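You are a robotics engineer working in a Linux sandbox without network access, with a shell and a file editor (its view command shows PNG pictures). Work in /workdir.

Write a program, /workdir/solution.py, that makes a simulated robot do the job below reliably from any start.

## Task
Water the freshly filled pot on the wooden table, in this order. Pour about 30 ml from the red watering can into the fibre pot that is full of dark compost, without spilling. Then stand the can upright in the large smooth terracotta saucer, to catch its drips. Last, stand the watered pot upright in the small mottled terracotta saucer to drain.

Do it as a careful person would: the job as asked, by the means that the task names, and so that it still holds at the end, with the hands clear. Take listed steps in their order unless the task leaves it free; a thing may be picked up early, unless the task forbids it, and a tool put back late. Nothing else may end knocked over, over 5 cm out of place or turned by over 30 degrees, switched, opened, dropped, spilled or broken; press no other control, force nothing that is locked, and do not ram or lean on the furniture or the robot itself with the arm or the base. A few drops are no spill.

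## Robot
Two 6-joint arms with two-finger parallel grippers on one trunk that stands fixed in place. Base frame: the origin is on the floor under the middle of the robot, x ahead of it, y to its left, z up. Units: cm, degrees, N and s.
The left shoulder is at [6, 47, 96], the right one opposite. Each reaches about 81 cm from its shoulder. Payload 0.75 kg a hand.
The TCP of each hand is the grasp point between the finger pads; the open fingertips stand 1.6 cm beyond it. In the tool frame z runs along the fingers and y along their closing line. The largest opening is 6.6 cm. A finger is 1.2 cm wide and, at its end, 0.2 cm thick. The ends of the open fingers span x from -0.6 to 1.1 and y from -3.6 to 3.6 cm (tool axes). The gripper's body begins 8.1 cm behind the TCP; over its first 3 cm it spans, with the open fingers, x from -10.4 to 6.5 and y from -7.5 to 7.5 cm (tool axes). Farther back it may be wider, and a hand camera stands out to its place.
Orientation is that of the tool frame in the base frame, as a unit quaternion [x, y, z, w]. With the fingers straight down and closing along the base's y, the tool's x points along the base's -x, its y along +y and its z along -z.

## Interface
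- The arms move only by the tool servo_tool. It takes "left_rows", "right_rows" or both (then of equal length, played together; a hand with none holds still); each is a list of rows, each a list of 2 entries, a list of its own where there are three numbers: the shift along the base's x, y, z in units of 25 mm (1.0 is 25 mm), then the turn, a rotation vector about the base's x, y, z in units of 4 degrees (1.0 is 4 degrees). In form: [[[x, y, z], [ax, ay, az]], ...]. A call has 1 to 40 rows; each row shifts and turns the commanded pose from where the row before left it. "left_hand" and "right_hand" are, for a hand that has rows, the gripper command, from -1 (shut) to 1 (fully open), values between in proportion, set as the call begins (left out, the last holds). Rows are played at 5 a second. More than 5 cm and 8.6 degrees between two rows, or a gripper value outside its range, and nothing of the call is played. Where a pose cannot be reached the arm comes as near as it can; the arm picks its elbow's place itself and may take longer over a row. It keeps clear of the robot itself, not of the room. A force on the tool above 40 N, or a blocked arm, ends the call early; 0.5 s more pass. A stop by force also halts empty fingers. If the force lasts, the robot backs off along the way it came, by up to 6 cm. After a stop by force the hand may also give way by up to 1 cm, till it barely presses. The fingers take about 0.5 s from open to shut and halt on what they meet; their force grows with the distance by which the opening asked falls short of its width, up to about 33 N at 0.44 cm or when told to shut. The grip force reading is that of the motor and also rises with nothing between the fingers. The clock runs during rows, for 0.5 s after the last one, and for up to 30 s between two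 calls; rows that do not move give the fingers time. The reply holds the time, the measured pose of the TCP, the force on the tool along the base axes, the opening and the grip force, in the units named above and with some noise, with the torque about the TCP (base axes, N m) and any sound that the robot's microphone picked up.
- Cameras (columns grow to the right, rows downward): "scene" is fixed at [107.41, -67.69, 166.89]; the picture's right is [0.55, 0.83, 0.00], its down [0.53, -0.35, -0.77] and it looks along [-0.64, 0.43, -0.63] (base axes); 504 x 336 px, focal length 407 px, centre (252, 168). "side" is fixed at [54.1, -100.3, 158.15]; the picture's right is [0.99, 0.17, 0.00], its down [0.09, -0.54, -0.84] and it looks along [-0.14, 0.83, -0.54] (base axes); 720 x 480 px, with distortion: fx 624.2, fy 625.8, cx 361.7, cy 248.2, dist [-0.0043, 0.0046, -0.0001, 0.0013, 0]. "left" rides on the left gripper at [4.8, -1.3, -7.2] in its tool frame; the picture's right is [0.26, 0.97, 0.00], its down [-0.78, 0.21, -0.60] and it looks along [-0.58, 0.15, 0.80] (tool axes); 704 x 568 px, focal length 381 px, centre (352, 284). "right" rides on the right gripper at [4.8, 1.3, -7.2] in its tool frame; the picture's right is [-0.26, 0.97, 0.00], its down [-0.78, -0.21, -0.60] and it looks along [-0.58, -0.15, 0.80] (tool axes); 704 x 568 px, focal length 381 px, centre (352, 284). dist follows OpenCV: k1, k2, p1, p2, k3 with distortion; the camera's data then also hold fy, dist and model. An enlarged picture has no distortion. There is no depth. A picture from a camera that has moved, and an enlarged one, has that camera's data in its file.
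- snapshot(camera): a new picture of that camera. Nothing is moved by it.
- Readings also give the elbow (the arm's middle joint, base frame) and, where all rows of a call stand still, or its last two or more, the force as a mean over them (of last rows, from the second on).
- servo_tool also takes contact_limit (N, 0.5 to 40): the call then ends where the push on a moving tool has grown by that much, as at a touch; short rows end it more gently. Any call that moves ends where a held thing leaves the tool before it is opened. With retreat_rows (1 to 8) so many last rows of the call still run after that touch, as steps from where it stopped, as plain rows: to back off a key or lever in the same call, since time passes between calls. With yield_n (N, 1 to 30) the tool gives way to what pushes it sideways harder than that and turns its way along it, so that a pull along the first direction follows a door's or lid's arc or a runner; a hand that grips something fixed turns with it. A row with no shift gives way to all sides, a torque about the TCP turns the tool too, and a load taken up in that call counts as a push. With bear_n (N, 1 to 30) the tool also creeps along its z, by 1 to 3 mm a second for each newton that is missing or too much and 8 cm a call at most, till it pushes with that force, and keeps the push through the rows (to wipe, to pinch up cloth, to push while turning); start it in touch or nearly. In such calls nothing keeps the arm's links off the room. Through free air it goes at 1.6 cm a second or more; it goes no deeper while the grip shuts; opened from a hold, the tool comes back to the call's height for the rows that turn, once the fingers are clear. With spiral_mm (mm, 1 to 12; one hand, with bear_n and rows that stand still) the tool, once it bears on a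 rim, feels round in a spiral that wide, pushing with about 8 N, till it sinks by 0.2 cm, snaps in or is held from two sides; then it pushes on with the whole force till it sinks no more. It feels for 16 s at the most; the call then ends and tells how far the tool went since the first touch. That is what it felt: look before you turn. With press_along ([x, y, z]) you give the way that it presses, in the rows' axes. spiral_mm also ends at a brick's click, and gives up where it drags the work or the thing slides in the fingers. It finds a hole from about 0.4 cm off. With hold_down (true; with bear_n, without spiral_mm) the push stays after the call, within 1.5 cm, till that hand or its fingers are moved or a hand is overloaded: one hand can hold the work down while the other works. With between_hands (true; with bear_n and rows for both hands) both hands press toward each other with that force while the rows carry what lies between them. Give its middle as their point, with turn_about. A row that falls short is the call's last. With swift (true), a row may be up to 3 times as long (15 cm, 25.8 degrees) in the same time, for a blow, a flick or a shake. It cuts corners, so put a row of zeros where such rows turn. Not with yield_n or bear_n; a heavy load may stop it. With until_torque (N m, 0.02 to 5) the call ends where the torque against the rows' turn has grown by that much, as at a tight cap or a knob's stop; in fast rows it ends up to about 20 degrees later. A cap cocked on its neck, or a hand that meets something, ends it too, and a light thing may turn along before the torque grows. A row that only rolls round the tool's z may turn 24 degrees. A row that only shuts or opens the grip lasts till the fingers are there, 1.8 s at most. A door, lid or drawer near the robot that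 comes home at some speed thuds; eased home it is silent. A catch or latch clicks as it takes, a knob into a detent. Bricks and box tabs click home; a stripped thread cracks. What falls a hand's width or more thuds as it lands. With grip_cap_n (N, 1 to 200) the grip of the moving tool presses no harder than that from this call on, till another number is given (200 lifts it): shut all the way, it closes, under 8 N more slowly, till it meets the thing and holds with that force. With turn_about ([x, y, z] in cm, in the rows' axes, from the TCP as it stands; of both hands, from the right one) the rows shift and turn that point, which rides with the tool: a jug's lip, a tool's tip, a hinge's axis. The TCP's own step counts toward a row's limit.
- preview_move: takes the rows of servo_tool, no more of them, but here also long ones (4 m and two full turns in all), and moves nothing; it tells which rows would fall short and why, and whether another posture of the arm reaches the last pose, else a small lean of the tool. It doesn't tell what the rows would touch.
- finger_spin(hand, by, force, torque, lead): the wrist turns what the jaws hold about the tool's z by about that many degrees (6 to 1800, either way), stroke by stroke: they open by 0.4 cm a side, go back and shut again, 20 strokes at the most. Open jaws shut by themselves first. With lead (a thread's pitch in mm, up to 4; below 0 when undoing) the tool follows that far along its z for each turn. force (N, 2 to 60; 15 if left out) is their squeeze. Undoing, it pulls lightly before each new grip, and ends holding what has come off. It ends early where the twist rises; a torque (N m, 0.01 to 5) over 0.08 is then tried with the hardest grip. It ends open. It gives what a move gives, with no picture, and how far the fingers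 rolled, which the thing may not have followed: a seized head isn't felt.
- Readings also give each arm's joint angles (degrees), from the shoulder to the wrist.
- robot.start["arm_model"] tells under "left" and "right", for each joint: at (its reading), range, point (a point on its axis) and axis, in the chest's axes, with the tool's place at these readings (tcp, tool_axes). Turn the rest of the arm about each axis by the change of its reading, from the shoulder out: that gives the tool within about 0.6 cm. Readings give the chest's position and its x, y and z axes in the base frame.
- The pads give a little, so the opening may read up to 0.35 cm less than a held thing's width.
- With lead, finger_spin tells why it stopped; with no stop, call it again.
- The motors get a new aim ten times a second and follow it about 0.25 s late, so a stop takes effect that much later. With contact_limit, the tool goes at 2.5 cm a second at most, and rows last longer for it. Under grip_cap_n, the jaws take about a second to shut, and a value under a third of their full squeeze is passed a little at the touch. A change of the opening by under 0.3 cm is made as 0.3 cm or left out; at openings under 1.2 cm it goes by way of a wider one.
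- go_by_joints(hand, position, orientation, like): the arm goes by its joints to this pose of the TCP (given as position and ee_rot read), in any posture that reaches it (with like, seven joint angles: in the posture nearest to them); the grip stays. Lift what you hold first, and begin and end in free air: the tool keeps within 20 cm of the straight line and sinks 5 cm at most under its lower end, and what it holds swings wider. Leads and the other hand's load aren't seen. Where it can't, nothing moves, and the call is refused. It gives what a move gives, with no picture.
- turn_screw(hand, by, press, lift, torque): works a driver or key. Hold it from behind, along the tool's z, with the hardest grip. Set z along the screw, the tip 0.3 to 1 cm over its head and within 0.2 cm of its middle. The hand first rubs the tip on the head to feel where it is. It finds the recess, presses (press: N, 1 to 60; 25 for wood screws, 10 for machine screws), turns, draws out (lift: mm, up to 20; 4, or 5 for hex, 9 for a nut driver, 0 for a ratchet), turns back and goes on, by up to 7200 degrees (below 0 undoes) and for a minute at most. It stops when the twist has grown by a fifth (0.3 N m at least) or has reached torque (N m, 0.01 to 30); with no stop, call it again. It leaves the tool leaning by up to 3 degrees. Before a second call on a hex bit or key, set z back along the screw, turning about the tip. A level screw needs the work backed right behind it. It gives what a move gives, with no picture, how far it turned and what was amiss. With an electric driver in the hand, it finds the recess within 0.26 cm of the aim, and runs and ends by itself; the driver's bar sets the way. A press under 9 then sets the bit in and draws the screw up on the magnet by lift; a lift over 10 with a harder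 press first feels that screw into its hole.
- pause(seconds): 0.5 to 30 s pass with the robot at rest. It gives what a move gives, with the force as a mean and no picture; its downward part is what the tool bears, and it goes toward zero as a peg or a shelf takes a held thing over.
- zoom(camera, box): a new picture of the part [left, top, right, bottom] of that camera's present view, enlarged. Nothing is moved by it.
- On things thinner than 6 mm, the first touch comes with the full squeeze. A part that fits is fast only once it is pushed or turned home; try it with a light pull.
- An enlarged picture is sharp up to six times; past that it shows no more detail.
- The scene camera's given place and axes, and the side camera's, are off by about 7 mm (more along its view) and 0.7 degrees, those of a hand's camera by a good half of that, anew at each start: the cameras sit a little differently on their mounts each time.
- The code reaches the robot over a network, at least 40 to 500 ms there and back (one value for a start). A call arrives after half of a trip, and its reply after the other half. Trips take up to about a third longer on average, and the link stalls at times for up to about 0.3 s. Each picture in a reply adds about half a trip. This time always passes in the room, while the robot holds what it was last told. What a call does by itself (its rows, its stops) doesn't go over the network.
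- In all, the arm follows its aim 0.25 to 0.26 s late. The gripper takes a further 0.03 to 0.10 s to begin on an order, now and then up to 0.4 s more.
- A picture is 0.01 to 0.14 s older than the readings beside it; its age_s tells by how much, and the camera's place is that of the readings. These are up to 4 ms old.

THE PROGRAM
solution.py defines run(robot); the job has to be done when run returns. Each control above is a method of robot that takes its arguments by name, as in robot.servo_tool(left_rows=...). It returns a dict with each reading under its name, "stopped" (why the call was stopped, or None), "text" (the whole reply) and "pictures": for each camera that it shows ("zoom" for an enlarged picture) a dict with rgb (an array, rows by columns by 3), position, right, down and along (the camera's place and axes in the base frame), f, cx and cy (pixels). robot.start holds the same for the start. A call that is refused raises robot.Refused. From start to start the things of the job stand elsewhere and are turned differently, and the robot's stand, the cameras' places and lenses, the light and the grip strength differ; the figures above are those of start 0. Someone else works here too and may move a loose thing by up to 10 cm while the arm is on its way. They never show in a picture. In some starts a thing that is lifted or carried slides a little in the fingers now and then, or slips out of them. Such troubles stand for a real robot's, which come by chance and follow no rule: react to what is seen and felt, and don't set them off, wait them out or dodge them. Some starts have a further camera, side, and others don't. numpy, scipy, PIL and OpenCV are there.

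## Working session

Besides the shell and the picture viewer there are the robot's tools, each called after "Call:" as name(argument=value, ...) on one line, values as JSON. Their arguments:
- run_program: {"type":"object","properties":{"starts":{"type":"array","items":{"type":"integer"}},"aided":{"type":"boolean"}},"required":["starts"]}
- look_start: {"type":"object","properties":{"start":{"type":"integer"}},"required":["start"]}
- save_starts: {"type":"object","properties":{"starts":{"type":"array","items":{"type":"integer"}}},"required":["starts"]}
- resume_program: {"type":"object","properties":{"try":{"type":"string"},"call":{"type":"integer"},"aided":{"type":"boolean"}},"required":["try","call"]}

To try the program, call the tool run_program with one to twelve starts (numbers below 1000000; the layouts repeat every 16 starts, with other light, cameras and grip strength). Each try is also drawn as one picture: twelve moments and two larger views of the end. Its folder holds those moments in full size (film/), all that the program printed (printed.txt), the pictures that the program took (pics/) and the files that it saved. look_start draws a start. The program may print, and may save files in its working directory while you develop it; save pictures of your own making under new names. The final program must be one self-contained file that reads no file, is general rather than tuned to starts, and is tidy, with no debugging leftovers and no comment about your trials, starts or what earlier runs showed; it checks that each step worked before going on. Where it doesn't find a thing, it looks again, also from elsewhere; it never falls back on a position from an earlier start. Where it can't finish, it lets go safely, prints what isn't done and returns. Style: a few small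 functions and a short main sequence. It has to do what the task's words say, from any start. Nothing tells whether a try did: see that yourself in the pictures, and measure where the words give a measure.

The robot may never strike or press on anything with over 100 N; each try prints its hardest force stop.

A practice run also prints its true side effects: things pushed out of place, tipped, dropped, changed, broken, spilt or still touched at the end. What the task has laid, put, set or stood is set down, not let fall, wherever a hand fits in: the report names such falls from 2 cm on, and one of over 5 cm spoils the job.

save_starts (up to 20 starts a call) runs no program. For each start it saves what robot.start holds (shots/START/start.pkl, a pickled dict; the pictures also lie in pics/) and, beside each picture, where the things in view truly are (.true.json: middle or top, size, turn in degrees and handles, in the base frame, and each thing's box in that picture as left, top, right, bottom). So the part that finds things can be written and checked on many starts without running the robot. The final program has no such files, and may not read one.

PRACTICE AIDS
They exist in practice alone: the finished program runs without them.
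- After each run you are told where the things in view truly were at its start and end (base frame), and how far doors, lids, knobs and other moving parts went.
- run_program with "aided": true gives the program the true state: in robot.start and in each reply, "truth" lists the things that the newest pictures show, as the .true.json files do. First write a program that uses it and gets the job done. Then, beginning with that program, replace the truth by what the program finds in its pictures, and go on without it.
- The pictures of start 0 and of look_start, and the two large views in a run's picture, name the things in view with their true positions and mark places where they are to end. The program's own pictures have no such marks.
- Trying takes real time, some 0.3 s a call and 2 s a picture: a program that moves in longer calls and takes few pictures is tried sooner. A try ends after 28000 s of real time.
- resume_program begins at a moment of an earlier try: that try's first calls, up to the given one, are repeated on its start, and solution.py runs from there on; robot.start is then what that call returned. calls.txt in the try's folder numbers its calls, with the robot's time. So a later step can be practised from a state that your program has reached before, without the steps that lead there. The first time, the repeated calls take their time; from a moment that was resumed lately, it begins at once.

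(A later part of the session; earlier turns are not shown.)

```bash
cd /workdir; cat src/a_geo.py src/b_things.py src/c_see.py
```

```text
"""Water the filled pot, then stand the can and the pot in their saucers.

The right arm handles the can and the left arm the pot. The arms' readings are
too coarse for fine work, so each hand finds its grasp with its own camera, and
the free hand's camera watches the pour and the setting down. The amount poured
is read from the waterline inside the can.

Lengths are in cm, angles in degrees; poses are 4 x 4 matrices in the base frame.
"""
import collections
import contextlib
import functools

import cv2
import numpy as np
from scipy.interpolate import CubicSpline
from scipy.ndimage import map_coordinates
from scipy.optimize import brentq, minimize
from scipy.spatial.transform import Rotation

DOSE, DOSE_SLACK = 30.0, 2.0        # ml to pour, and how much less will do
TABLE = 85.0                        # height of the table top
WORK_AREA = np.array([[25, -55], [90, 50]])
SURVEY = [(52, y) for y in (10, -20, 28, -5, -35)]   # spots that a hand may look at in search of a thing
UP = np.array([0, 0, 1.0])


class Setback(Exception):
    """A step did not work; it may be tried again."""


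# ---------------------------------------------------------------- geometry

def unit(v):
    v = np.asarray(v, float)
    return v / np.linalg.norm(v, axis=-1, keepdims=True)


def pose(axes, place=(0, 0, 0)):
    T = np.eye(4)
    T[:3, :3], T[:3, 3] = axes, place
    return T


def shift(x=0.0, y=0.0, z=0.0):
    return pose(np.eye(3), (x, y, z))


def turn(x=0.0, y=0.0, z=0.0):
    return pose(cv2.Rodrigues(np.radians([x, y, z]))[0])


def inv(T):
    return pose(T[:3, :3].T, -T[:3, :3].T @ T[:3, 3])


def carry(T, points):
    """Points given in the frame T, expressed in the frame that T is given in."""
    return np.asarray(points, float) @ T[:3, :3].T + T[:3, 3]


def step_between(A, B):
    """The shift and the rotation vector that take pose A to pose B."""
    return B[:3, 3] - A[:3, 3], Rotation.from_matrix(B[:3, :3] @ A[:3, :3].T).as_rotvec(degrees=True)


def stepped(T, move, spin):
    return pose(turn(*spin)[:3, :3] @ T[:3, :3], T[:3, 3] + move)


def distance(A, B):
    return np.linalg.norm(A[:3, 3] - B[:3, 3])


def near(A, B, cm, degrees):
    return distance(A, B) < cm and np.linalg.norm(step_between(A, B)[1]) < degrees


def heading(T):
    return np.degrees(np.arctan2(T[1, 0], T[0, 0]))


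def lean(T, up=UP):
    return np.degrees(np.arccos(np.clip(T[:3, 2] @ up, -1, 1)))


def axes_from(z, y):
    """Right-handed axes with this z, and y as near to the given one as can be."""
    z = unit(z)
    y = unit(y - z * np.dot(y, z))
    return np.c_[np.cross(y, z), y, z]


def stood_up(T, up):
    """The pose T, turned about its origin till its z is along up."""
    return pose(axes_from(up, T[:3, 1]), T[:3, 3])


def oval(a, b, z, count=12):
    t = np.linspace(0, 2 * np.pi, count, endpoint=False)
    return np.c_[a * np.cos(t), b * np.sin(t), np.full(count, z)]


def placed(T, balls):
    return np.c_[carry(T, balls[:, :3]), balls[:, 3]]


def gap(a, b):
    """The least distance between two sets of balls (x, y, z, radius)."""
    return (np.linalg.norm(a[:, None, :3] - b[:, :3], axis=2) - a[:, None, 3] - b[:, 3]).min()


# ---------------------------------------------------------------- shapes of the things

def lathe(profile, per_cm=1.0):
    """A surface grid of level ovals; the profile's rows are (z, half length[, half width])."""
    rows = np.array(profile, float)
    rows = np.vstack([np.linspace(a, b, 1 + int(per_cm * (b[0] - a[0])), endpoint=False)
                      for a, b in zip(rows, rows[1:])] + [rows[-1]])
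    return np.array([oval(row[1], row[-1], row[0], 48) for row in rows])


def tube(knots, count):
    """A surface grid along a curve in the xz plane; knots are (x, z, half depth, half width)."""
    curve, s = CubicSpline(range(len(knots)), knots), np.linspace(0, len(knots) - 1, count)
    section = oval(1, 1, 0, 24)
    return np.array([[x, 0, z] + section[:, :1] * a * [-dz, 0, dx] - section[:, 1:2] * [0, b, 0]
                     for (x, z, a, b), (dx, dz) in zip(curve(s), unit(curve(s, 1)[:, :2]))])


def capped(grid):
    """The grid with both ends folded in, so that their edges show in an outline."""
    def fold(end, next_to_it, scale):
        middle = end.mean(0)
        return [middle + (end - middle) * scale + 0.03 * unit(middle - next_to_it.mean(0))]
    return np.concatenate([fold(grid[0], grid[1], 0.9), fold(grid[0], grid[1], 0.97), grid,
                           fold(grid[-1], grid[-2], 0.97), fold(grid[-1], grid[-2], 0.9)])


def normals(grid):
    along = unit(np.diff(grid, axis=0))
    along = np.concatenate([along[:1], along[1:] + along[:-1], along[-1:]])
    n = unit(np.cross(np.roll(grid, -1, 1) - np.roll(grid, 1, 1), along))
    mid = len(grid) // 2
    return n * np.sign(np.sum(n[mid] * (grid[mid] - grid[mid].mean(0))))


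class Thing:
    """A thing's looks, in a frame whose origin is the middle of its foot.

    patch: the surfaces that show its colour; tint: that colour as log red/green and
    log blue/green; rest: the height its foot stands at; balls: its bulk;
    sure: the share of its outline that has to match a picture.
    """

    def __init__(self, name, grids, tint, balls, rest=TABLE, patch=None, sure=0.6):
        self.name, self.tint, self.rest, self.sure = name, np.array(tint), rest, sure
        self.grids, self.normals, self.patch = grids, [normals(grid) for grid in grids], patch or grids
        self.balls = np.array(balls, float)
        points = np.concatenate([grid.reshape(-1, 3) for grid in grids])
        low, high = points.min(0), points.max(0)
        self.middle, self.size = (low + high) / 2, high - low


CAN_BODY = np.array([[0, 5.62, 3.75], [0.15, 5.89, 4.05], [0.5, 5.99, 4.13], [2, 5.92, 4.08], [6, 5.79, 4.0],
                     [7.2, 5.74, 3.98], [8, 5.56, 3.84], [9, 4.87, 3.38], [10, 4.15, 2.88],
                     [10.52, 3.84, 2.7], [11.03, 3.71, 2.59], [11.16, 3.69, 2.58]])
CAN_HANDLE = [[3.38, 10.53, 0.45, 0.68], [2.69, 13.07, 0.5, 0.77], [1.38, 15.18, 0.51, 0.75],
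              [-1.0, 16.02, 0.57, 0.72], [-3.68, 15.51, 0.53, 0.74], [-5.9, 13.63, 0.5, 0.78],
              [-7.36, 10.6, 0.51, 0.76], [-7.73, 7.19, 0.5, 0.77], [-7.03, 4.41, 0.52, 0.75],
              [-5.71, 2.31, 0.54, 0.76]]
CAN_SPOUT = [[5.09, 2.94, 1.71, 1.32], [9.0, 5.61, 1.01, 0.91], [12.07, 8.54, 0.75, 0.72],
             [14.67, 11.69, 0.59, 0.59], [16.5, 14.12, 0.57, 0.56]]
CAN_STRUT = [[3.4, 10.56, 0.5, 0.23], [11.71, 9.37, 0.51, 0.23]]
CAN_LIP = np.array([16.9, 0, 13.85])        # where the water leaves the spout
CAN_MOUTH = 11.1                            # height of the filling hole
CAN_RIMS = [oval(3.47, 2.38, 11.15, 72)[4:-3] - [0.03, 0, 0],       # of the filling hole and of the spout
            carry(shift(16.5, 0, 14.12) @ turn(y=36), oval(0.43, 0.43, 0, 28))]
CAN = Thing('watering can',
            [capped(lathe(CAN_BODY, 0.6)), tube(CAN_HANDLE, 37), capped(tube(CAN_SPOUT, 21)), tube(CAN_STRUT, 12)],
            (1.05, -0.11),
            [[-2.3, 0, 3.5, 4.6], [2.3, 0, 3.5, 4.6], [0, 0, 8, 4.6], [-6.5, 0, 7, 2.5], [-6, 0, 12, 2.3],
             [-2, 0, 14.5, 2.3], [2, 0, 13.5, 2.3], [8.5, 0, 6, 2.6], [11.5, 0, 8.5, 1.8], [14, 0, 11, 1.6],
             [16, 0, 13.5, 1.3]])

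POT_WALL = [[0, 1.88], [0.3, 2.05], [4.2, 2.69], [4.6, 2.85], [5.4, 3.02], [5.7, 3.12], [5.9, 3.1]]
POT_TOP, POT_MOUTH = 5.85, 2.84
POT_RIM = oval(POT_MOUTH, POT_MOUTH, POT_TOP, 60)
POT = Thing('filled pot', [capped(lathe(POT_WALL, 3))], (0.31, -0.36), [[0, 0, 2, 2.8], [0, 0, 4.2, 3.4]],
            rest=TABLE + 1.5, patch=[lathe([[5.6, 2.5], [5.7, 1.6], [5.8, 0.7]])], sure=0.48)

SAUCER_WALL = np.array([[0, 6.3], [0.2, 6.5], [2.3, 7.35], [2.55, 7.5], [2.72, 7.45], [2.8, 7.3]])
SAUCER_FLOOR = 0.28                         # height of the floor, as a share of the saucer's height
LARGE_SAUCER, SMALL_SAUCER = (
    Thing(name, [capped(lathe(SAUCER_WALL * scale, 2))], (0.51, -0.39), np.c_[oval(6, 6, 1) * scale, [2] * 12],
          patch=[lathe(np.array([[2.5, 7], [2.55, 5], [2.6, 2.5]]) * scale)], sure=0.45)
    for name, scale in (('large saucer', 1.004), ('small saucer', 0.752)))

FINGER = np.array([[[x, y, z] for x in xs for y in (0, depth)]     # sections; y counts from its inner face
                   for xs, depth, z in (((-0.25, 0.9), 0.15, 1.7), ((-2.3, 2.2), 3.1, -5.5))])
FINGER_END = np.array([[1.15, 4.05, 0.0], [0.82, 3.3, 1.6], [-0.16, 3.27, 1.6], [-0.5, 3.27, 0.0]])


# ---------------------------------------------------------------- seeing

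class View:
    """A picture together with its camera."""

    def __init__(self, picture):
        self.axes = np.array([picture[key] for key in ('right', 'down', 'along')], float)
        self.eye = np.array(picture['position'], float)
        self.f, self.centre = picture['f'], np.array([picture['cx'], picture['cy']])
        self.rgb = cv2.GaussianBlur(np.asarray(picture['rgb'], np.float32), (0, 0), 0.7)
        self.shape = self.rgb.shape[:2]
        logs = np.log(cv2.GaussianBlur(self.rgb, (0, 0), 0.7) + 6)
        self.light, self.tint = logs[..., 1], logs[..., ::2] - logs[..., 1:2]
        self.grey, self.hidden = self.off_tint((0, 0)) < 0.22, np.zeros(self.shape, bool)

    def depth(self, points):
        return (points - self.eye) @ self.axes[2]

    def project(self, points):
        p = (points - self.eye) @ self.axes.T
        return self.centre + self.f * p[..., :2] / np.maximum(p[..., 2:], 0.1)

    def ray(self, pixels):
        p = (np.asarray(pixels) - self.centre) / self.f
        return unit(p @ self.axes[:2] + self.axes[2])

    def at_height(self, pixels, z):
        ray = self.ray(pixels)
        return self.eye + ray * (z - self.eye[2]) / ray[..., 2:]

    def holds(self, pixels, margin=4):
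        return np.all((pixels > margin) & (pixels < np.array(self.shape[::-1]) - margin), axis=-1)

    def cover(self, grids, T):
        """The mask of what the surfaces cover at pose T."""
        mask = np.zeros(self.shape, np.uint8)
        for grid in grids:
            pixels = np.round((np.clip(self.project(carry(T, grid)), -9e3, 9e3) - 0.5) * 8).astype(np.int32)
            for i in range(len(grid) - 1):
                cv2.fillConvexPoly(mask, cv2.convexHull(pixels[i:i + 2].reshape(-1, 2)), 1, 8, 3)
        return mask

    def off_tint(self, tint):
        return np.linalg.norm(self.tint - np.float32(tint), axis=2)

    def coloured(self, thing):
        """The mask of what has the thing's colour."""
        if thing is CAN:
            return self.tint.sum(2) > 0.55
        if thing is POT:
            smooth = cv2.blur(self.tint, (3, 3))
            return (self.light < 3.85) & (smooth[..., 0] - smooth[..., 1] > 0.25) & (smooth[..., 0] < 0.6)
        return (self.off_tint(thing.tint) < 0.15) & (self.light > 3.8)


def grown(mask, size):
    return cv2.dilate(np.uint8(mask), np.ones((size, size))) > 0


def sample(layer, pixels):
    return map_coordinates(layer, [pixels[..., 1] - 0.5, pixels[..., 0] - 0.5], order=1, mode='nearest')


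def on_picture(view, points, outward):
    """The points' pixels, and the outward directions there."""
    return view.project(points), unit(outward @ view.axes[:2].T)


def outline(view, thing, T):
    """Points of the thing's outline at pose T, and the surface normals there."""
    eye, found = carry(inv(T), view.eye), []
    for grid, n in zip(thing.grids, thing.normals):
        data = np.dstack([grid, n, np.sum(n * (grid - eye), 2)])
        for a, b in ((data, np.roll(data, -1, 1)), (data[:-1], data[1:])):
            grazing = a[..., 6] * b[..., 6] < 0
            a, b = a[grazing], b[grazing]
            found.append(a + (b - a) * a[:, 6:] / (a[:, 6:] - b[:, 6:]))
    found = np.concatenate(found)
    points, outward = carry(T, found[:, :3]), found[:, 3:6] @ T[:3, :3].T
    pixels, n = on_picture(view, points, outward)
    free = sample(view.cover(thing.grids, T), pixels + 2.5 * n) == 0
    return points[free], outward[free]


def line_edge(view, points):
    """A line's points, and its normals across the view, to the right of the way it runs."""
    return points, unit(np.cross(points - view.eye, np.gradient(points, axis=0)))


def near_rim(view, rim, T):
    """The rim of an opening where it cuts off the view of what is inside."""
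    points, outward = line_edge(view, carry(T, rim))
    spokes, to_eye = unit(points - points.mean(0)), unit(view.eye - points)
    front = (np.sum(spokes * to_eye, 1) > -0.1) & (to_eye @ unit(np.cross(spokes[0], spokes[1])) > 0.2)
    return points[front], outward[front]


def finger_ends(view, T):
    """The edges of the open fingers' ends, for the tool at pose T."""
    lines = [line_edge(view, carry(T, np.linspace(a, b, 14)[1:-1][::side] * [1, side, 1]))
             for a, b in zip(FINGER_END, FINGER_END[1:]) for side in (1, -1)]
    return tuple(np.concatenate(part) for part in zip(*lines))


def contours(view, thing, T):
    """The thing's kinds of edge: where they lie at a pose, and a layer that falls outward across them."""
    whole = functools.partial(outline, view, thing)
    hidden = view.hidden if thing is CAN else view.hidden | view.coloured(CAN)
    blind = np.where(grown(hidden, 5), np.nan, 0)
    if thing is CAN:
        redness, nearby = view.rgb @ np.float32([1, -2, 1]), grown(view.coloured(CAN), 7)
        redness = blind + np.where(nearby, redness, np.maximum(redness, 0))
        return [(whole, redness)] + [(functools.partial(near_rim, view, rim), -redness) for rim in CAN_RIMS]
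    if thing is POT:
        wall = (view.cover(POT.grids, T) > view.cover(POT.patch, T)) & (view.light > 3.6) & ~view.grey & ~hidden
        tint = np.median(view.tint[wall], 0) if wall.any() else POT.tint
        return [(whole, blind - 200 * view.off_tint(tint)),
                (functools.partial(near_rim, view, POT_RIM), blind - 60 * view.light)]
    shine = cv2.GaussianBlur(cv2.dilate(view.rgb[..., 0], np.ones((7, 7))), (0, 0), 3) + 20
    return [(whole, blind + cv2.GaussianBlur(view.rgb @ np.float32([200, -320, 80]), (0, 0), 0.7) / shine)]


def edge_offsets(layer, pixels, n, reach):
    """How far along n the layer falls most steeply, and whether that is a clear edge."""
    s = np.arange(-reach - 1, reach + 1.01, 0.5)
    values = sample(layer, pixels[:, None] + s[:, None] * n[:, None])
    fall, s = np.nan_to_num(values[:, :-4] - values[:, 4:]) / 2, s[2:-2]
    best = np.argmax(fall * np.exp(-0.5 * (s / reach) ** 2), 1)
    inner = np.clip(best, 1, len(s) - 2)
    a, b, c = (fall[np.arange(len(best)), inner + k] for k in (-1, 0, 1))
    fine = np.clip(0.5 * (a - c) / np.minimum(a - 2 * b + c, -1e-6), -1, 1)
    return s[inner] + 0.5 * fine, (b > 5) & (best == inner)


def edge_misfit(view, kinds, T, reach):
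    """For each edge point: its offset in pixels, that offset's slope against a move of the pose,
    whether a clear edge was found, and whether anything stands in the way."""
    parts = []
    for where, layer in kinds:
        points, outward = where(T)
        pixels, n = on_picture(view, points, outward)
        offset, clear = edge_offsets(layer, pixels, n, reach)
        slope = np.stack([np.sum((view.project(points + 0.01 * e) - pixels) * n, 1) * 100 for e in np.eye(3)], 1)
        inside = view.holds(pixels)
        blocked = ~inside | np.isnan(sample(layer, pixels)) | (sample(np.uint8(view.grey), pixels - 2 * n) > 0)
        parts.append((offset, np.c_[slope, np.radians(np.cross(points - T[:3, 3], slope))], clear & inside, blocked))
    return (np.concatenate(part) for part in zip(*parts))


def fit_edges(view, kinds, guess, slack, px_per_cm):
    """The pose at which the edges match the picture, and the share of them that do.

    slack: how far x, y, z and the turns about them may well be from the guess.
    """
    T, stiffness = guess, 1 / np.array(slack) ** 2
    for reach in np.maximum(np.array([1.2, 0.9, 0.6, 0.45, 0.3, 0.2, 0.15, 0.15]) * px_per_cm, 2.5).round():
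        offset, slope, clear, blocked = edge_misfit(view, kinds, T, reach)
        if clear.sum() < 12:
            return guess, 0.0
        weight = clear / (1 + (offset / (0.3 * reach)) ** 2) / (0.5 * reach) ** 2
        change = np.linalg.solve(slope.T @ (slope * weight[:, None]) + np.diag(stiffness),
                                 slope.T @ (weight * offset) + stiffness * np.concatenate(step_between(T, guess)))
        T = stepped(T, change[:3], change[3:])
    matched = clear & (abs(offset) < max(1.2, 0.08 * px_per_cm))
    return T, matched.sum() / max(np.sum(matched | ~blocked), 0.35 * len(offset))


def fit(view, thing, guess, slack):
    if not view.cover(thing.patch, guess).any():
        return guess, 0.0
    px_per_cm = view.f / max(np.linalg.norm(carry(guess, thing.middle) - view.eye), 8)
    return fit_edges(view, contours(view, thing, guess), guess, slack, px_per_cm)


def slide_onto(view, thing, T, reach, rise):
    """Pose T shifted, by up to reach on the level and rise in height, till the thing's colour fills it
    and does not spill over; and how well it then does, up to 1."""
    inside = carry(T, np.concatenate([grid.reshape(-1, 3) for grid in thing.patch]))
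    if thing is POT:
        outside = carry(T, oval(POT_MOUTH + 0.35, POT_MOUTH + 0.35, POT_TOP, 60))
    else:
        points, outward = outline(view, thing, T)
        inside = np.vstack([inside[::len(inside) // len(points) + 1], points - 0.3 * outward])
        outside = points + 0.6 * outward
    inside, outside = (p[::len(p) // 120 + 1] for p in (inside, outside))
    field = np.pad(np.where(view.hidden, 0, 2.0 * view.coloured(thing) - 1), 1)

    def colour(points):
        pixels = np.clip(view.project(points) + 1, 0, np.array(field.shape[::-1]) - 1).astype(int)
        return field[pixels[..., 1], pixels[..., 0]].mean(1)
    best = np.zeros(3)
    for step, span in ((1, reach), (0.33, 1)):
        level, height = (np.arange(-int(limit / step), int(limit / step) + 1) * step for limit in (span, min(span, rise)))
        shifts = best + np.stack(np.meshgrid(level, level, height), -1).reshape(-1, 3)
        scores = 0.6 * colour(inside + shifts[:, None]) - 0.4 * colour(outside + shifts[:, None])
        best = shifts[np.argmax(scores - 0.008 * np.linalg.norm(shifts * [1, 1, 2], axis=1))]
    return shift(*best) @ T, scores.max()


def guesses(view, thing):
    """Poses on the table at which the thing may stand, the likeliest first."""
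    mask, found = np.uint8(view.coloured(thing) & ~view.hidden), []
    _, _, stats, centres = cv2.connectedComponentsWithStats(cv2.morphologyEx(mask, cv2.MORPH_OPEN, np.ones((3, 3))))
    height = thing.patch[0][..., 2].mean()
    for area, centre in zip(stats[1:, 4], centres[1:]):
        place = view.at_height(centre, thing.rest + height) - height * UP
        if view.depth(place) < 8 or np.any(place[:2] < WORK_AREA[0]) or np.any(place[:2] > WORK_AREA[1]):
            continue
        if 0.2 < area / max(view.cover(thing.patch, shift(*place)).sum(), 100) < 3:
            found += [slide_onto(view, thing, shift(*place) @ turn(z=angle), 0.3 * thing.size[0], 0)
                      for angle in (range(0, 360, 15) if thing is CAN else [0])]
    return [T for T, score in sorted(found, key=lambda item: -item[1])[:3] if score > 0.25]


def pot_in_fingers(view, tool, hold):
    """The held pot's pose in the tool frame, by its silhouette; it may have slid or swung from hold.

    A swing that the hand cannot undo and stay off the table is left out: the pot rights itself as it lands.
    """
    core = cv2.erode(view.cover(POT.grids, tool @ hold), np.ones((61, 61))) > 0
    unlike = cv2.GaussianBlur(view.off_tint(np.median(view.tint[core], 0)), (0, 0), 2)
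    like = np.where(view.hidden | (view.light < 2.8), 0, np.clip((0.17 - unlike) / 0.04, -1, 1))[::2, ::2]
    rings = np.vstack([oval(0.96 * r, 0.96 * r, z, 36) for z, r in POT_WALL])

    def slipped(slip):
        return shift(*slip[:3]) @ turn(y=10 * slip[3]) @ hold

    def misfit(slip):
        hull = cv2.convexHull(np.int32(4 * view.project(carry(tool @ slipped(slip), rings))))
        return 0.001 * slip @ slip - np.sum(like * cv2.fillConvexPoly(np.zeros(like.shape), hull, 1, 8, 3)) / core.sum()
    starts = [0.7 * np.eye(5, 4, -1) + [0, 0, 0, swing] for swing in (0, -2, 2)]
    fits = [minimize(misfit, start[0], method='Nelder-Mead', options={'initial_simplex': start, 'xatol': 0.02})
            for start in starts]
    held = slipped(min(fits, key=lambda result: result.fun).x)
    return stepped(held, 0, (0, min(60 - lean(held, -UP), 0), 0))


# ---------------------------------------------------------------- the water in the can

def outside_cavity(points):
    """Above zero for points, in the can's frame, that lie beyond its inner wall."""
    length, width = (np.interp(points[..., 2], CAN_BODY[2:, 0], CAN_BODY[2:, k] - 0.15) for k in (1, 2))
    return np.hypot(points[..., 0] / length, points[..., 1] / width) - 1


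CELL = 0.2
CAVITY = np.mgrid[-5.9:6:CELL, -4.1:4.2:CELL, 0.3:10:CELL].reshape(3, -1).T
CAVITY = CAVITY[outside_cavity(CAVITY) < 0]


def volume_below(up, level):
    """The ml that the can holds below a plane given in its own frame."""
    return CELL ** 3 * np.clip((level - CAVITY @ up) / CELL + 0.5, 0, 1).sum()


def tilt_for(volume, head):
    """The tilt at which that much water stands head cm above the lip."""
    def excess(tilt):
        up = turn(y=-tilt)[:3, 2]
        return volume_below(up, up @ CAN_LIP + head) - volume
    return brentq(excess, 0, 85, xtol=0.02)


def waterline(view, can):
    """Points, in the can's frame, where the water seen through the filling hole meets the far wall."""
    hole = view.cover([lathe([[CAN_MOUTH - 0.1, 3.2, 2.15], [CAN_MOUTH, 3.2, 2.15]])], can)
    handle = grown(view.cover(CAN.grids[1:2], can), 7)
    water = np.uint8(view.tint[..., 0] < 0.35)
    row, column = np.nonzero((water > cv2.erode(water, np.ones((3, 3)))) & (hole > handle))
    slope = np.gradient(cv2.GaussianBlur(np.float32(water), (0, 0), 2))
    pixels, n = np.c_[column, row] + 0.5, unit(1e-9 - np.c_[slope[1][row, column], slope[0][row, column]])
    offset, clear = edge_offsets(view.rgb @ np.float32([-1, 1, 1]), pixels, n, 3)
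    eye = carry(inv(can), view.eye)
    clear &= n @ unit(view.axes[:2] @ can[:3, 1]) * -np.sign(eye[1]) > 0.75
    rays = view.ray(pixels + offset[:, None] * n)[clear] @ can[:3, :3]
    length = (CAN_MOUTH - eye[2]) / rays[:, 2:]
    for half in 10 * 0.5 ** np.arange(14):
        length += half * (outside_cavity(eye + (length + half) * rays) < 0)[:, None]
    return eye + length * rays


def water_volume(view, can, up):
    """The ml in the can, by its waterline."""
    normal = up @ can[:3, :3]
    heights = waterline(view, can) @ normal
    alike = abs(heights[:, None] - heights) < 0.2
    if alike.sum(1).max(initial=0) < 12:
        raise Setback('the waterline does not show')
    return volume_below(normal, heights[alike[alike.sum(1).argmax()]].mean())
```

```bash
cd /workdir; cat src/d_arm.py src/e_plan.py
```

```text
# ---------------------------------------------------------------- the arms

JOINTS = [0, 1, 3, 4, 5, 6]                             # the readings that belong to real joints
JOINT_AXES = [2, 1, 1, 2, 1, 2]
SAG = np.array([0, 0.185, 0.1, 0.5, 0.4, 0.4])          # degrees that a joint gives per N m of the arm's weight
GIVE = np.array([0, 0.45, 0.2, 1.0, 1.0, 1.0])          # the same per N m of a load
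STICK = np.array([0.11, 0.36, 0.18, 0.15, 0.15, 0.12])  # degrees that it trails by friction
RUB = np.array([0, 0.095, 0.07, 0.05, 0.05, 0.05])      # and so many more per N m
TUCKED = [-10, 75]                                      # shoulder and elbow of an arm that is drawn in
SETTLED = np.array([0.14, 0.16, 0.2, 0.5, 0.5, 0.5])
FINGERS = np.array([[0, y * side, z, r] for side in (1, -1)
                    for y, z, r in ((3.4, 0, 1.6), (3.9, -2.3, 1.6), (4.3, -4.8, 2.1))])
HAND = np.vstack([FINGERS, [[0, 0, -6, 3.5], [0, 5.5, -9.6, 2.6], [0, -5.5, -9.6, 2.6], [0, 0, -10, 3.5],
                            [4.3, 0, -9.3, 2.7], [-4.5, 0, -10.5, 2.5], [-8, 0, -10.3, 3],
                            [0, 0, -14.5, 3.8], [0, 0, -19.5, 4]]])


class Linkage:
    """An arm's kinematics, with the joint angles signed so that both arms are alike."""

    def __init__(self, model, chest):
        shoulder, elbow, wrist = np.array(model['point'])[[1, 3, 5]]
        self.shoulder, self.range = shoulder + chest, np.array(model['range'])[JOINTS]
        self.upper, self.fore, self.hand = np.linalg.norm(np.diff([shoulder, elbow, wrist, model['tcp']], axis=0), axis=1)
        self.sign = np.where(np.equal(JOINT_AXES, 2), np.sign(model['axis'][0][2]), 1)
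        crook = np.degrees(np.arcsin(np.cross(UP, unit(elbow - shoulder)) @ model['axis'][1])) - model['at'][1]
        self.zero = np.array([0, crook, -crook, 0, 0, 0])

    def frames(self, q):
        """The frame after each joint, then the tool's."""
        frames = [shift(*self.shoulder)]
        for length, axis, angle in zip((0, 0, self.upper, 0, self.fore, 0), JOINT_AXES, q + self.zero):
            frames.append(frames[-1] @ shift(z=length) @ turn(*angle * np.eye(3)[axis]))
        return np.array(frames[1:] + [frames[-1] @ shift(z=self.hand)])

    def tool(self, q):
        return self.frames(q)[-1]

    def postures(self, T):
        """The joint angles, with the elbow up, that reach the tool pose T."""
        x, y, z = T[:3, 3] - self.hand * T[:3, 2] - self.shoulder
        cosine = (x * x + y * y + z * z - self.upper ** 2 - self.fore ** 2) / (2 * self.upper * self.fore)
        if abs(cosine) >= 1:
            return []
        bend = np.arccos(cosine)
        lift = np.arctan2(np.hypot(x, y), z) - np.arctan2(np.sin(bend), self.upper / self.fore + cosine)
        arm = np.degrees([np.arctan2(y, x), lift, bend])
        M = (turn(z=arm[0]) @ turn(y=arm[1] + arm[2])).T @ T
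        wrists = ([np.arctan2(s * M[1, 2], s * M[0, 2]), s * np.arccos(np.clip(M[2, 2], -1, 1)),
                   np.arctan2(s * M[2, 1], -s * M[2, 0])] for s in (1, -1))
        return [q for q in (np.r_[arm, np.degrees(wrist)] - self.zero for wrist in wrists) if self.margin(q) > 2]

    def margin(self, q):
        return min((q - self.range[:, 0]).min(), (self.range[:, 1] - q).min())

    def strain(self, q):
        """Small for an easy posture; over 1 near a joint's limit, at full stretch or with a straight wrist."""
        spare_reach = (self.upper + self.fore) * (1 - np.cos(np.radians(q[2] + self.zero[2]) / 2))
        return max(10 / self.margin(q), 3.5 / spare_reach, 20 / (abs(q[4]) + 0.1))

    def line(self, q, goals, about=np.eye(4), step=2.0):
        """The postures, from q on, that take a frame riding with the tool straight through the goals."""
        path = []
        for goal in goals:
            start = self.tool(q) @ about
            move, spin = step_between(start, goal)
            count = 1 + int(max(np.linalg.norm(move), np.linalg.norm(spin) / 2.5) / step)
            for share in np.arange(1, count + 1) / count:
                options = self.postures(stepped(start, move * share, spin * share) @ inv(about))
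                options = [p for p in options if abs(p - q).max() < 30 and p[4] * q[4] > 0]
                if not options:
                    raise Setback('a pose is out of reach')
                q = options[0]
                path.append(q)
        return path

    def balls(self, q):
        frames = self.frames(q)
        forearm = np.linspace(frames[2, :3, 3], frames[4, :3, 3], 5, endpoint=False)
        return np.vstack([placed(frames[-1], HAND), np.c_[forearm, np.full(5, 3.5)]])

    def torques(self, q, load):
        """The N m on each joint from the arm's own weight, and from a load of so many kg below the TCP."""
        frames = self.frames(q)
        places, axes = frames[:, :3, 3], frames[range(6), :3, JOINT_AXES] * -1

        def of(mass, place, last_joint):
            return 0.0981 * mass * np.sum(axes * np.cross(place - places[:6], UP), 1) * (np.arange(6) <= last_joint)
        own = (of(0.8, (places[1] + 2 * places[2]) / 3, 1) + of(0.7, (places[2] + places[4]) / 2, 2)
               + of(0.9, 0.55 * places[4] + 0.45 * places[6], 4))
        return own, of(load[0], carry(frames[-1], load[1]), 5)


class Arm(Linkage):
    """An arm whose moves allow for the sag and the friction of its joints.

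    grip: how it takes the thing it is at; hold: that thing's pose in the tool frame while it is held;
    origin: where it was taken from; bias: how far off level and off the table it stood there by the readings.
    """

    def __init__(self, robot, name, readings):
        super().__init__(robot.start['arm_model'][name], robot.start['chest position'])
        self.robot, self.name, self.readings = robot, name, readings
        self.grip, self.hold, self.origin, self.bias, self.weight_share = None, None, None, np.eye(4), 0.0
        inward = -20 * np.sign(self.shoulder[1])
        self.parked = np.array([inward, *TUCKED, 0, 100, 0])
        self.way, self.trim = np.zeros(6), np.zeros(6)
        self.aim, self.command = self.joints(), self.pose()
        view = View(robot.start['pictures'][name])
        self.camera = inv(self.pose()) @ pose(view.axes.T, view.eye)
        self.field = view.centre / view.f
        self.mount_error, self.mount_score = np.zeros(3), 0.6

    def read(self, what):
        return self.readings[f'{self.name}_{what}']

    def joints(self):
        return np.array(self.read('joint angles'))[JOINTS] * self.sign

    def pose(self):
        return pose(Rotation.from_quat(self.read('ee_rot')).as_matrix(), self.read('position'))

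    def holds(self):
        return self.hold is not None and self.grip.widths[0] < self.read('grip_width') < self.grip.widths[1]

    def bulk(self, q):
        """The balls of the arm and its load."""
        load = [] if self.hold is None else [placed(self.tool(q) @ self.hold, self.grip.thing.balls)]
        return np.vstack([self.balls(q)] + load)

    def lead(self, q):
        """The angles to ask for so that the joints come to rest at q."""
        self.way = np.where(abs(q - self.aim) > 0.02, np.sign(q - self.aim), self.way)
        self.aim = q
        load = (0, np.zeros(3)) if self.hold is None else (self.grip.mass * self.weight_share,
                                                           carry(self.hold, [0, 0, 3.5]))
        own, extra = self.torques(q, load)
        return q - SAG * own - GIVE * extra + self.way * (STICK + RUB * abs(own + extra)) + self.trim

    def call(self, control, **arguments):
        """One call to the robot; a move that is refused, stopped or falls short is a setback."""
        try:
            reply = control(**arguments)
            self.readings.update(reply)
            trouble = reply['stopped'] or next((key for key in reply if 'out of reach' in key), None)
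        except self.robot.Refused as refusal:
            trouble = refusal
        if trouble:
            self.aim, self.command = self.joints(), self.pose()
            raise Setback(f'the {self.name} arm stopped: {trouble}')

    def play(self, path, weight_share=None, **options):
        """Follows the postures, a row each; the share of the load that the arm bears may change on the way."""
        rows, last = [], self.weight_share if weight_share is None else weight_share
        for q, self.weight_share in zip(path, np.linspace(self.weight_share, last, len(path) + 1)[1:]):
            goal = self.tool(self.lead(q))
            move, spin = step_between(self.command, goal)
            count = 1 + int(max(np.linalg.norm(move) / 4.5, np.linalg.norm(spin) / 8))
            rows += [[(move / count / 2.5).tolist(), (spin / count / 4).tolist()]] * count
            self.command = goal
        rows.append([[0, 0, 0], [0, 0, 0]])
        for i in range(0, len(rows), 40):
            self.call(self.robot.servo_tool, **{f'{self.name}_rows': rows[i:i + 40]}, **options)

    def move(self, goal, about=np.eye(4), step=1.0):
        """Goes straight to the goal, then trims the joints till they read as they should."""
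        self.play(self.line(self.aim, [goal], about, step))
        for _ in range(3):
            error = (self.aim - self.joints()) * (abs(self.aim - self.joints()) > SETTLED)
            if not error.any() or near(self.pose(), self.tool(self.aim), 0.22, 0.8):
                break
            self.way = np.clip(self.way + np.sign(error), -1, 1)
            self.trim = np.clip(self.trim + 0.6 * error, -2, 2)
            self.play([self.aim])

    def jump(self, q):
        """Goes to the posture by the joints."""
        self.trim = np.zeros(6)
        q = self.lead(q)
        self.command = self.tool(q)
        self.call(self.robot.go_by_joints, hand=self.name, position=self.command[:3, 3].tolist(),
                  orientation=Rotation.from_matrix(self.command[:3, :3]).as_quat().tolist(),
                  like=np.insert(q * self.sign, 2, 0).tolist())

    def fingers(self, opening, **options):
        self.play([self.aim] * 7, **{f'{self.name}_hand': opening}, **options)

    def look(self):
        """A view from the hand; where the open fingers show well, they tell how the camera sits on its mount."""
        picture = self.robot.snapshot(camera=self.name)['pictures'][self.name]
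        view = View(picture)
        if self.read('grip_width') > 6.5:
            tool = pose(view.axes.T, view.eye) @ inv(self.camera)
            seen, score = fit_edges(view, [(functools.partial(finger_ends, view), -60 * view.light)], tool,
                                    (0.4, 0.4, 0.4, 0.01, 0.01, 0.01), 20)
            if score > self.mount_score:
                self.mount_error, self.mount_score = view.axes @ (tool - seen)[:3, 3], score
        view.eye = view.eye + self.mount_error @ view.axes
        fingers = [(FINGER + [0, self.read('grip_width') / 2, 0]) * [1, side, 1] for side in (1, -1)]
        view.hidden = view.cover(fingers, self.pose()) > 0
        return view


# ---------------------------------------------------------------- planning

Grip = collections.namedtuple('Grip', 'thing grasps opening force widths mass lift')
CAN_GRIP = Grip(CAN, [(shift(-2.9, 0, 15.8) @ turn(y=-16) @ turn(z=skew) @ pose(axes_from([0, side, 0], UP * flip)),
                       abs(skew) / 50 + 0.1 * (flip != side))
                      for side in (1, -1) for flip in (1, -1) for skew in (0, -20, 20)],
                opening=0.15, force=200, widths=(0.2, 1.6), mass=0.35, lift=5.0)
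POT_GRIP = Grip(POT, [(turn(z=angle) @ shift(-0.3, 0, 3.6) @ turn(y=132), abs(angle) / 100)
                      for angle in range(-75, 76, 15)],
                opening=1.0, force=7, widths=(1.0, 6.3), mass=0.08, lift=4.0)
APPROACH = [(14, 1.5), (9.5, 0), (5.5, 0), (-0.3, 0)]   # how far behind and above the grasp the hand halts
POUR_TILTS = (15, 25, 42)                               # safe with any filling, about at rest, the steepest


def pouring(tilt):
    """The can, tilted so far with its lip over the pot, in the pot's frame."""
    T = turn(y=tilt) @ shift(*-CAN_LIP)
    return shift(-1.1, 0, max(POT_TOP + 2.6, 2.2 - carry(T, [5.9, 0, 0])[2])) @ T


def clearance(job, arm, path, spare=()):
    """How far the arm stays from the other arm and from the things on the table, except those to spare."""
    other = job.other(arm)
    spare = [*spare, *(each.grip.thing for each in (arm, other) if each.hold is not None)]
    standing = [placed(T, thing.balls) for thing, T in job.places.items() if thing in (CAN, POT) and thing not in spare]
    obstacles = np.vstack([other.bulk(other.aim), *standing])
    return min(gap(arm.bulk(q), obstacles) for q in path)


def headroom(balls):
    """How far the balls stay above the clutter, which is low in the work area and may be tall beside it."""
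    x, y, z, r = balls.T
    beside = (x + r > WORK_AREA[0, 0] + 8) & ((y - r < WORK_AREA[0, 1] - 15) | (y + r > WORK_AREA[1, 1] + 2))
    return (z - r - TABLE - np.where(beside, 22, 4)).min()


def path_cost(job, arm, path, spare=()):
    """Low for a short and easy path with room around it."""
    room = clearance(job, arm, path[::2] + path[-1:], spare)
    strain = max(arm.strain(q) for q in path)
    if room < 2.5 or strain > 1.5:
        raise Setback('there is no clear path')
    return strain ** 2 + 2 / room + len(path) / 40


def ranked(options, plan):
    """The plans that can be made of the options, the cheapest first; a plan is (cost, ...)."""
    plans = []
    for option in options:
        with contextlib.suppress(Setback):
            plans.append(plan(option))
    if not plans:
        raise Setback('no way was found for the arm')
    return sorted(plans, key=lambda item: item[0])


def arc(A, B, centre):
    """Poses from A to B that keep their distance from the centre."""
    a, b = (complex(*(T[:2, 3] - centre[:2])) for T in (A, B))
    move, spin = step_between(A, B)
    for share in (0.25, 0.5, 0.75, 1):
        T, place = stepped(A, move * share, spin * share), a * (b / a) ** share
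        T[:2, 3] = centre[:2] + [place.real, place.imag]
        yield T


def plan_pour(job, arm, q, hold):
    """The cost, the pot's frame turned to the way of pouring, and the path that brings the can there."""
    def plan(angle):
        pot = job.places[POT] @ turn(z=angle)
        path = arm.line(q, arc(arm.tool(q) @ hold, pot @ shift(z=2) @ pouring(0) @ arm.bias, pot[:3, 3]), hold)
        tilts = arm.line(path[-1], [pot @ pouring(tilt) @ arm.bias for tilt in POUR_TILTS], hold)
        return path_cost(job, arm, path + tilts, [CAN, POT]) + job.whim() / 2, pot, path
    return ranked(range(0, 360, 10), plan)[0]


def plan_grasp(job, arm, grip):
    """The tool's pose in the thing's frame, and the posture that the approach begins in."""
    place = job.places[grip.thing]

    def stops(grasp):
        return [place @ shift(z=up) @ grasp @ shift(z=-back) for back, up in APPROACH]

    def plan(option):
        grasp, cost, q = option
        path = arm.line(q, stops(grasp)[1:] + [place @ shift(z=grip.lift) @ grasp])
        cost += path_cost(job, arm, path, [grip.thing]) + abs(q[3]) / 500 + job.whim()
        if grip.thing is CAN and job.poured < DOSE - DOSE_SLACK:
            cost += plan_pour(job, arm, path[-1], inv(grasp))[0]
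        return cost, grasp, q
    arm.bias = np.eye(4)
    return ranked([(grasp, cost, q) for grasp, cost in grip.grasps for q in arm.postures(stops(grasp)[0])], plan)[0][1:]


def drawn_back(tool):
    """The tool's poses on its way back from a thing."""
    return [tool @ shift(z=-9), shift(z=1.5) @ tool @ shift(z=-12)]


def hovering(arm, seat, short):
    """The load's pose at its carrying height, so many cm short of the seat."""
    back = -short * unit((seat @ inv(arm.hold))[:3, 2] * [1, 1, 0])
    return shift(*back[:2], arm.grip.thing.rest + arm.grip.lift - TABLE - 0.7) @ seat


def plan_seat(job, arm, place, short):
    """The load's pose when stood at the place, the path that brings it near there, and the postures after that."""
    thing, start = arm.grip.thing, arm.tool(arm.aim) @ arm.hold
    centre = job.places[POT if thing is CAN else CAN][:3, 3]
    kept_free = placed(job.places[POT], np.array([[-6, 0, 8, 6]]))

    def plan(angle):
        seat = shift(*place) @ turn(z=heading(start) + angle)
        over = hovering(arm, seat @ arm.bias, short)
        tool = seat @ arm.bias @ inv(arm.hold)
        path = arm.line(arm.aim, arc(start, over, centre), arm.hold)
        sweep = arm.line(path[-1], [tool, *drawn_back(tool)])
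        cost = path_cost(job, arm, path + sweep, [POT]) + job.whim()
        if thing is CAN:
            facing = unit((job.other(arm).shoulder - place) * [1, 1, 0]) @ tool[:3, 2]
            return cost - 2 * facing + 5 / max(gap(placed(seat, CAN.balls), kept_free), 0.1), seat, path, sweep
        return cost + abs(angle) / 60, seat, path, sweep
    return ranked(range(-180, 180, 15), plan)[0][1:]


def hidden_share(eye, points, balls):
    """The share of the points that the balls hide, or nearly hide, from the eye."""
    rays, centres = points - eye, balls[:, :3] - eye
    reach = np.clip(unit(rays) @ centres.T, 0, np.linalg.norm(rays, axis=1)[:, None])
    miss = np.linalg.norm(unit(rays)[:, None] * reach[..., None] - centres, axis=2) - balls[:, 3]
    return np.clip(1 - miss.min(1), 0, 1).mean()


def plan_view(job, arm, points, frame, direction, spread, keep_off):
    """Postures that show the points, the best first, and keep off the given balls.

    The camera is to lie from the frame's origin in about this direction, or in its mirror image in y.
    """
    dice, views = job.dice, []
    for _ in range(4000):
        noise, length = dice.normal(size=3), dice.uniform(19, 45)
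        eye = carry(frame, unit(unit(direction) * [1, dice.choice([1, -1]), 1] + noise * spread) * length)
        axes = axes_from(unit(points - eye).mean(0), dice.normal(size=3)) @ turn(*dice.normal((-6, 0), (8, 5)))[:3, :3]
        tool = pose(axes, eye) @ inv(arm.camera)
        for q in arm.postures(tool):
            if arm.strain(q) > 1.5:
                continue
            seen = (points - eye) @ axes
            outside = np.any(abs(seen[:, :2] / seen[:, 2:]) > arm.field - 0.15, axis=1).mean()
            hidden = hidden_share(eye, points, np.vstack([placed(tool, FINGERS), job.other(arm).balls(job.other(arm).aim)]))
            balls = arm.balls(q)
            room = min(gap(balls, keep_off), headroom(balls))
            if room > 4.5:
                views.append((0.3 * noise @ noise + length / 12 + 8 * (outside + hidden) + 5 / room
                              + 0.5 * arm.strain(q) ** 2 + abs(q - arm.aim).max() / 150, q))
    return [q for _, q in sorted(views, key=lambda view: view[0])[:8]]


def plan_travel(job, arm, goal):
    """Postures that lead the free arm to the goal through clear space, no more than 40 degrees apart."""
    def between(postures, step):
        return [q for a, b in zip([arm.aim] + postures, postures)
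                for q in np.linspace(a, b, 2 + int(abs(b - a).max() / step))[1:]]

    def room(q):
        return min(clearance(job, arm, [q]), headroom(arm.balls(q)))
    first, last = (np.r_[q[0], TUCKED, q[3:]] for q in (arm.aim, goal))
    needed = min(3.5, room(arm.aim) - 0.5, room(goal) - 0.5)
    for way in ([], [first], [last], [first, last], [first, arm.parked, last]):
        if all(room(q) > needed for q in between(way + [goal], 3)):
            return between(way + [goal], 40)
    raise Setback(f'there is no clear way for the {arm.name} arm')
```

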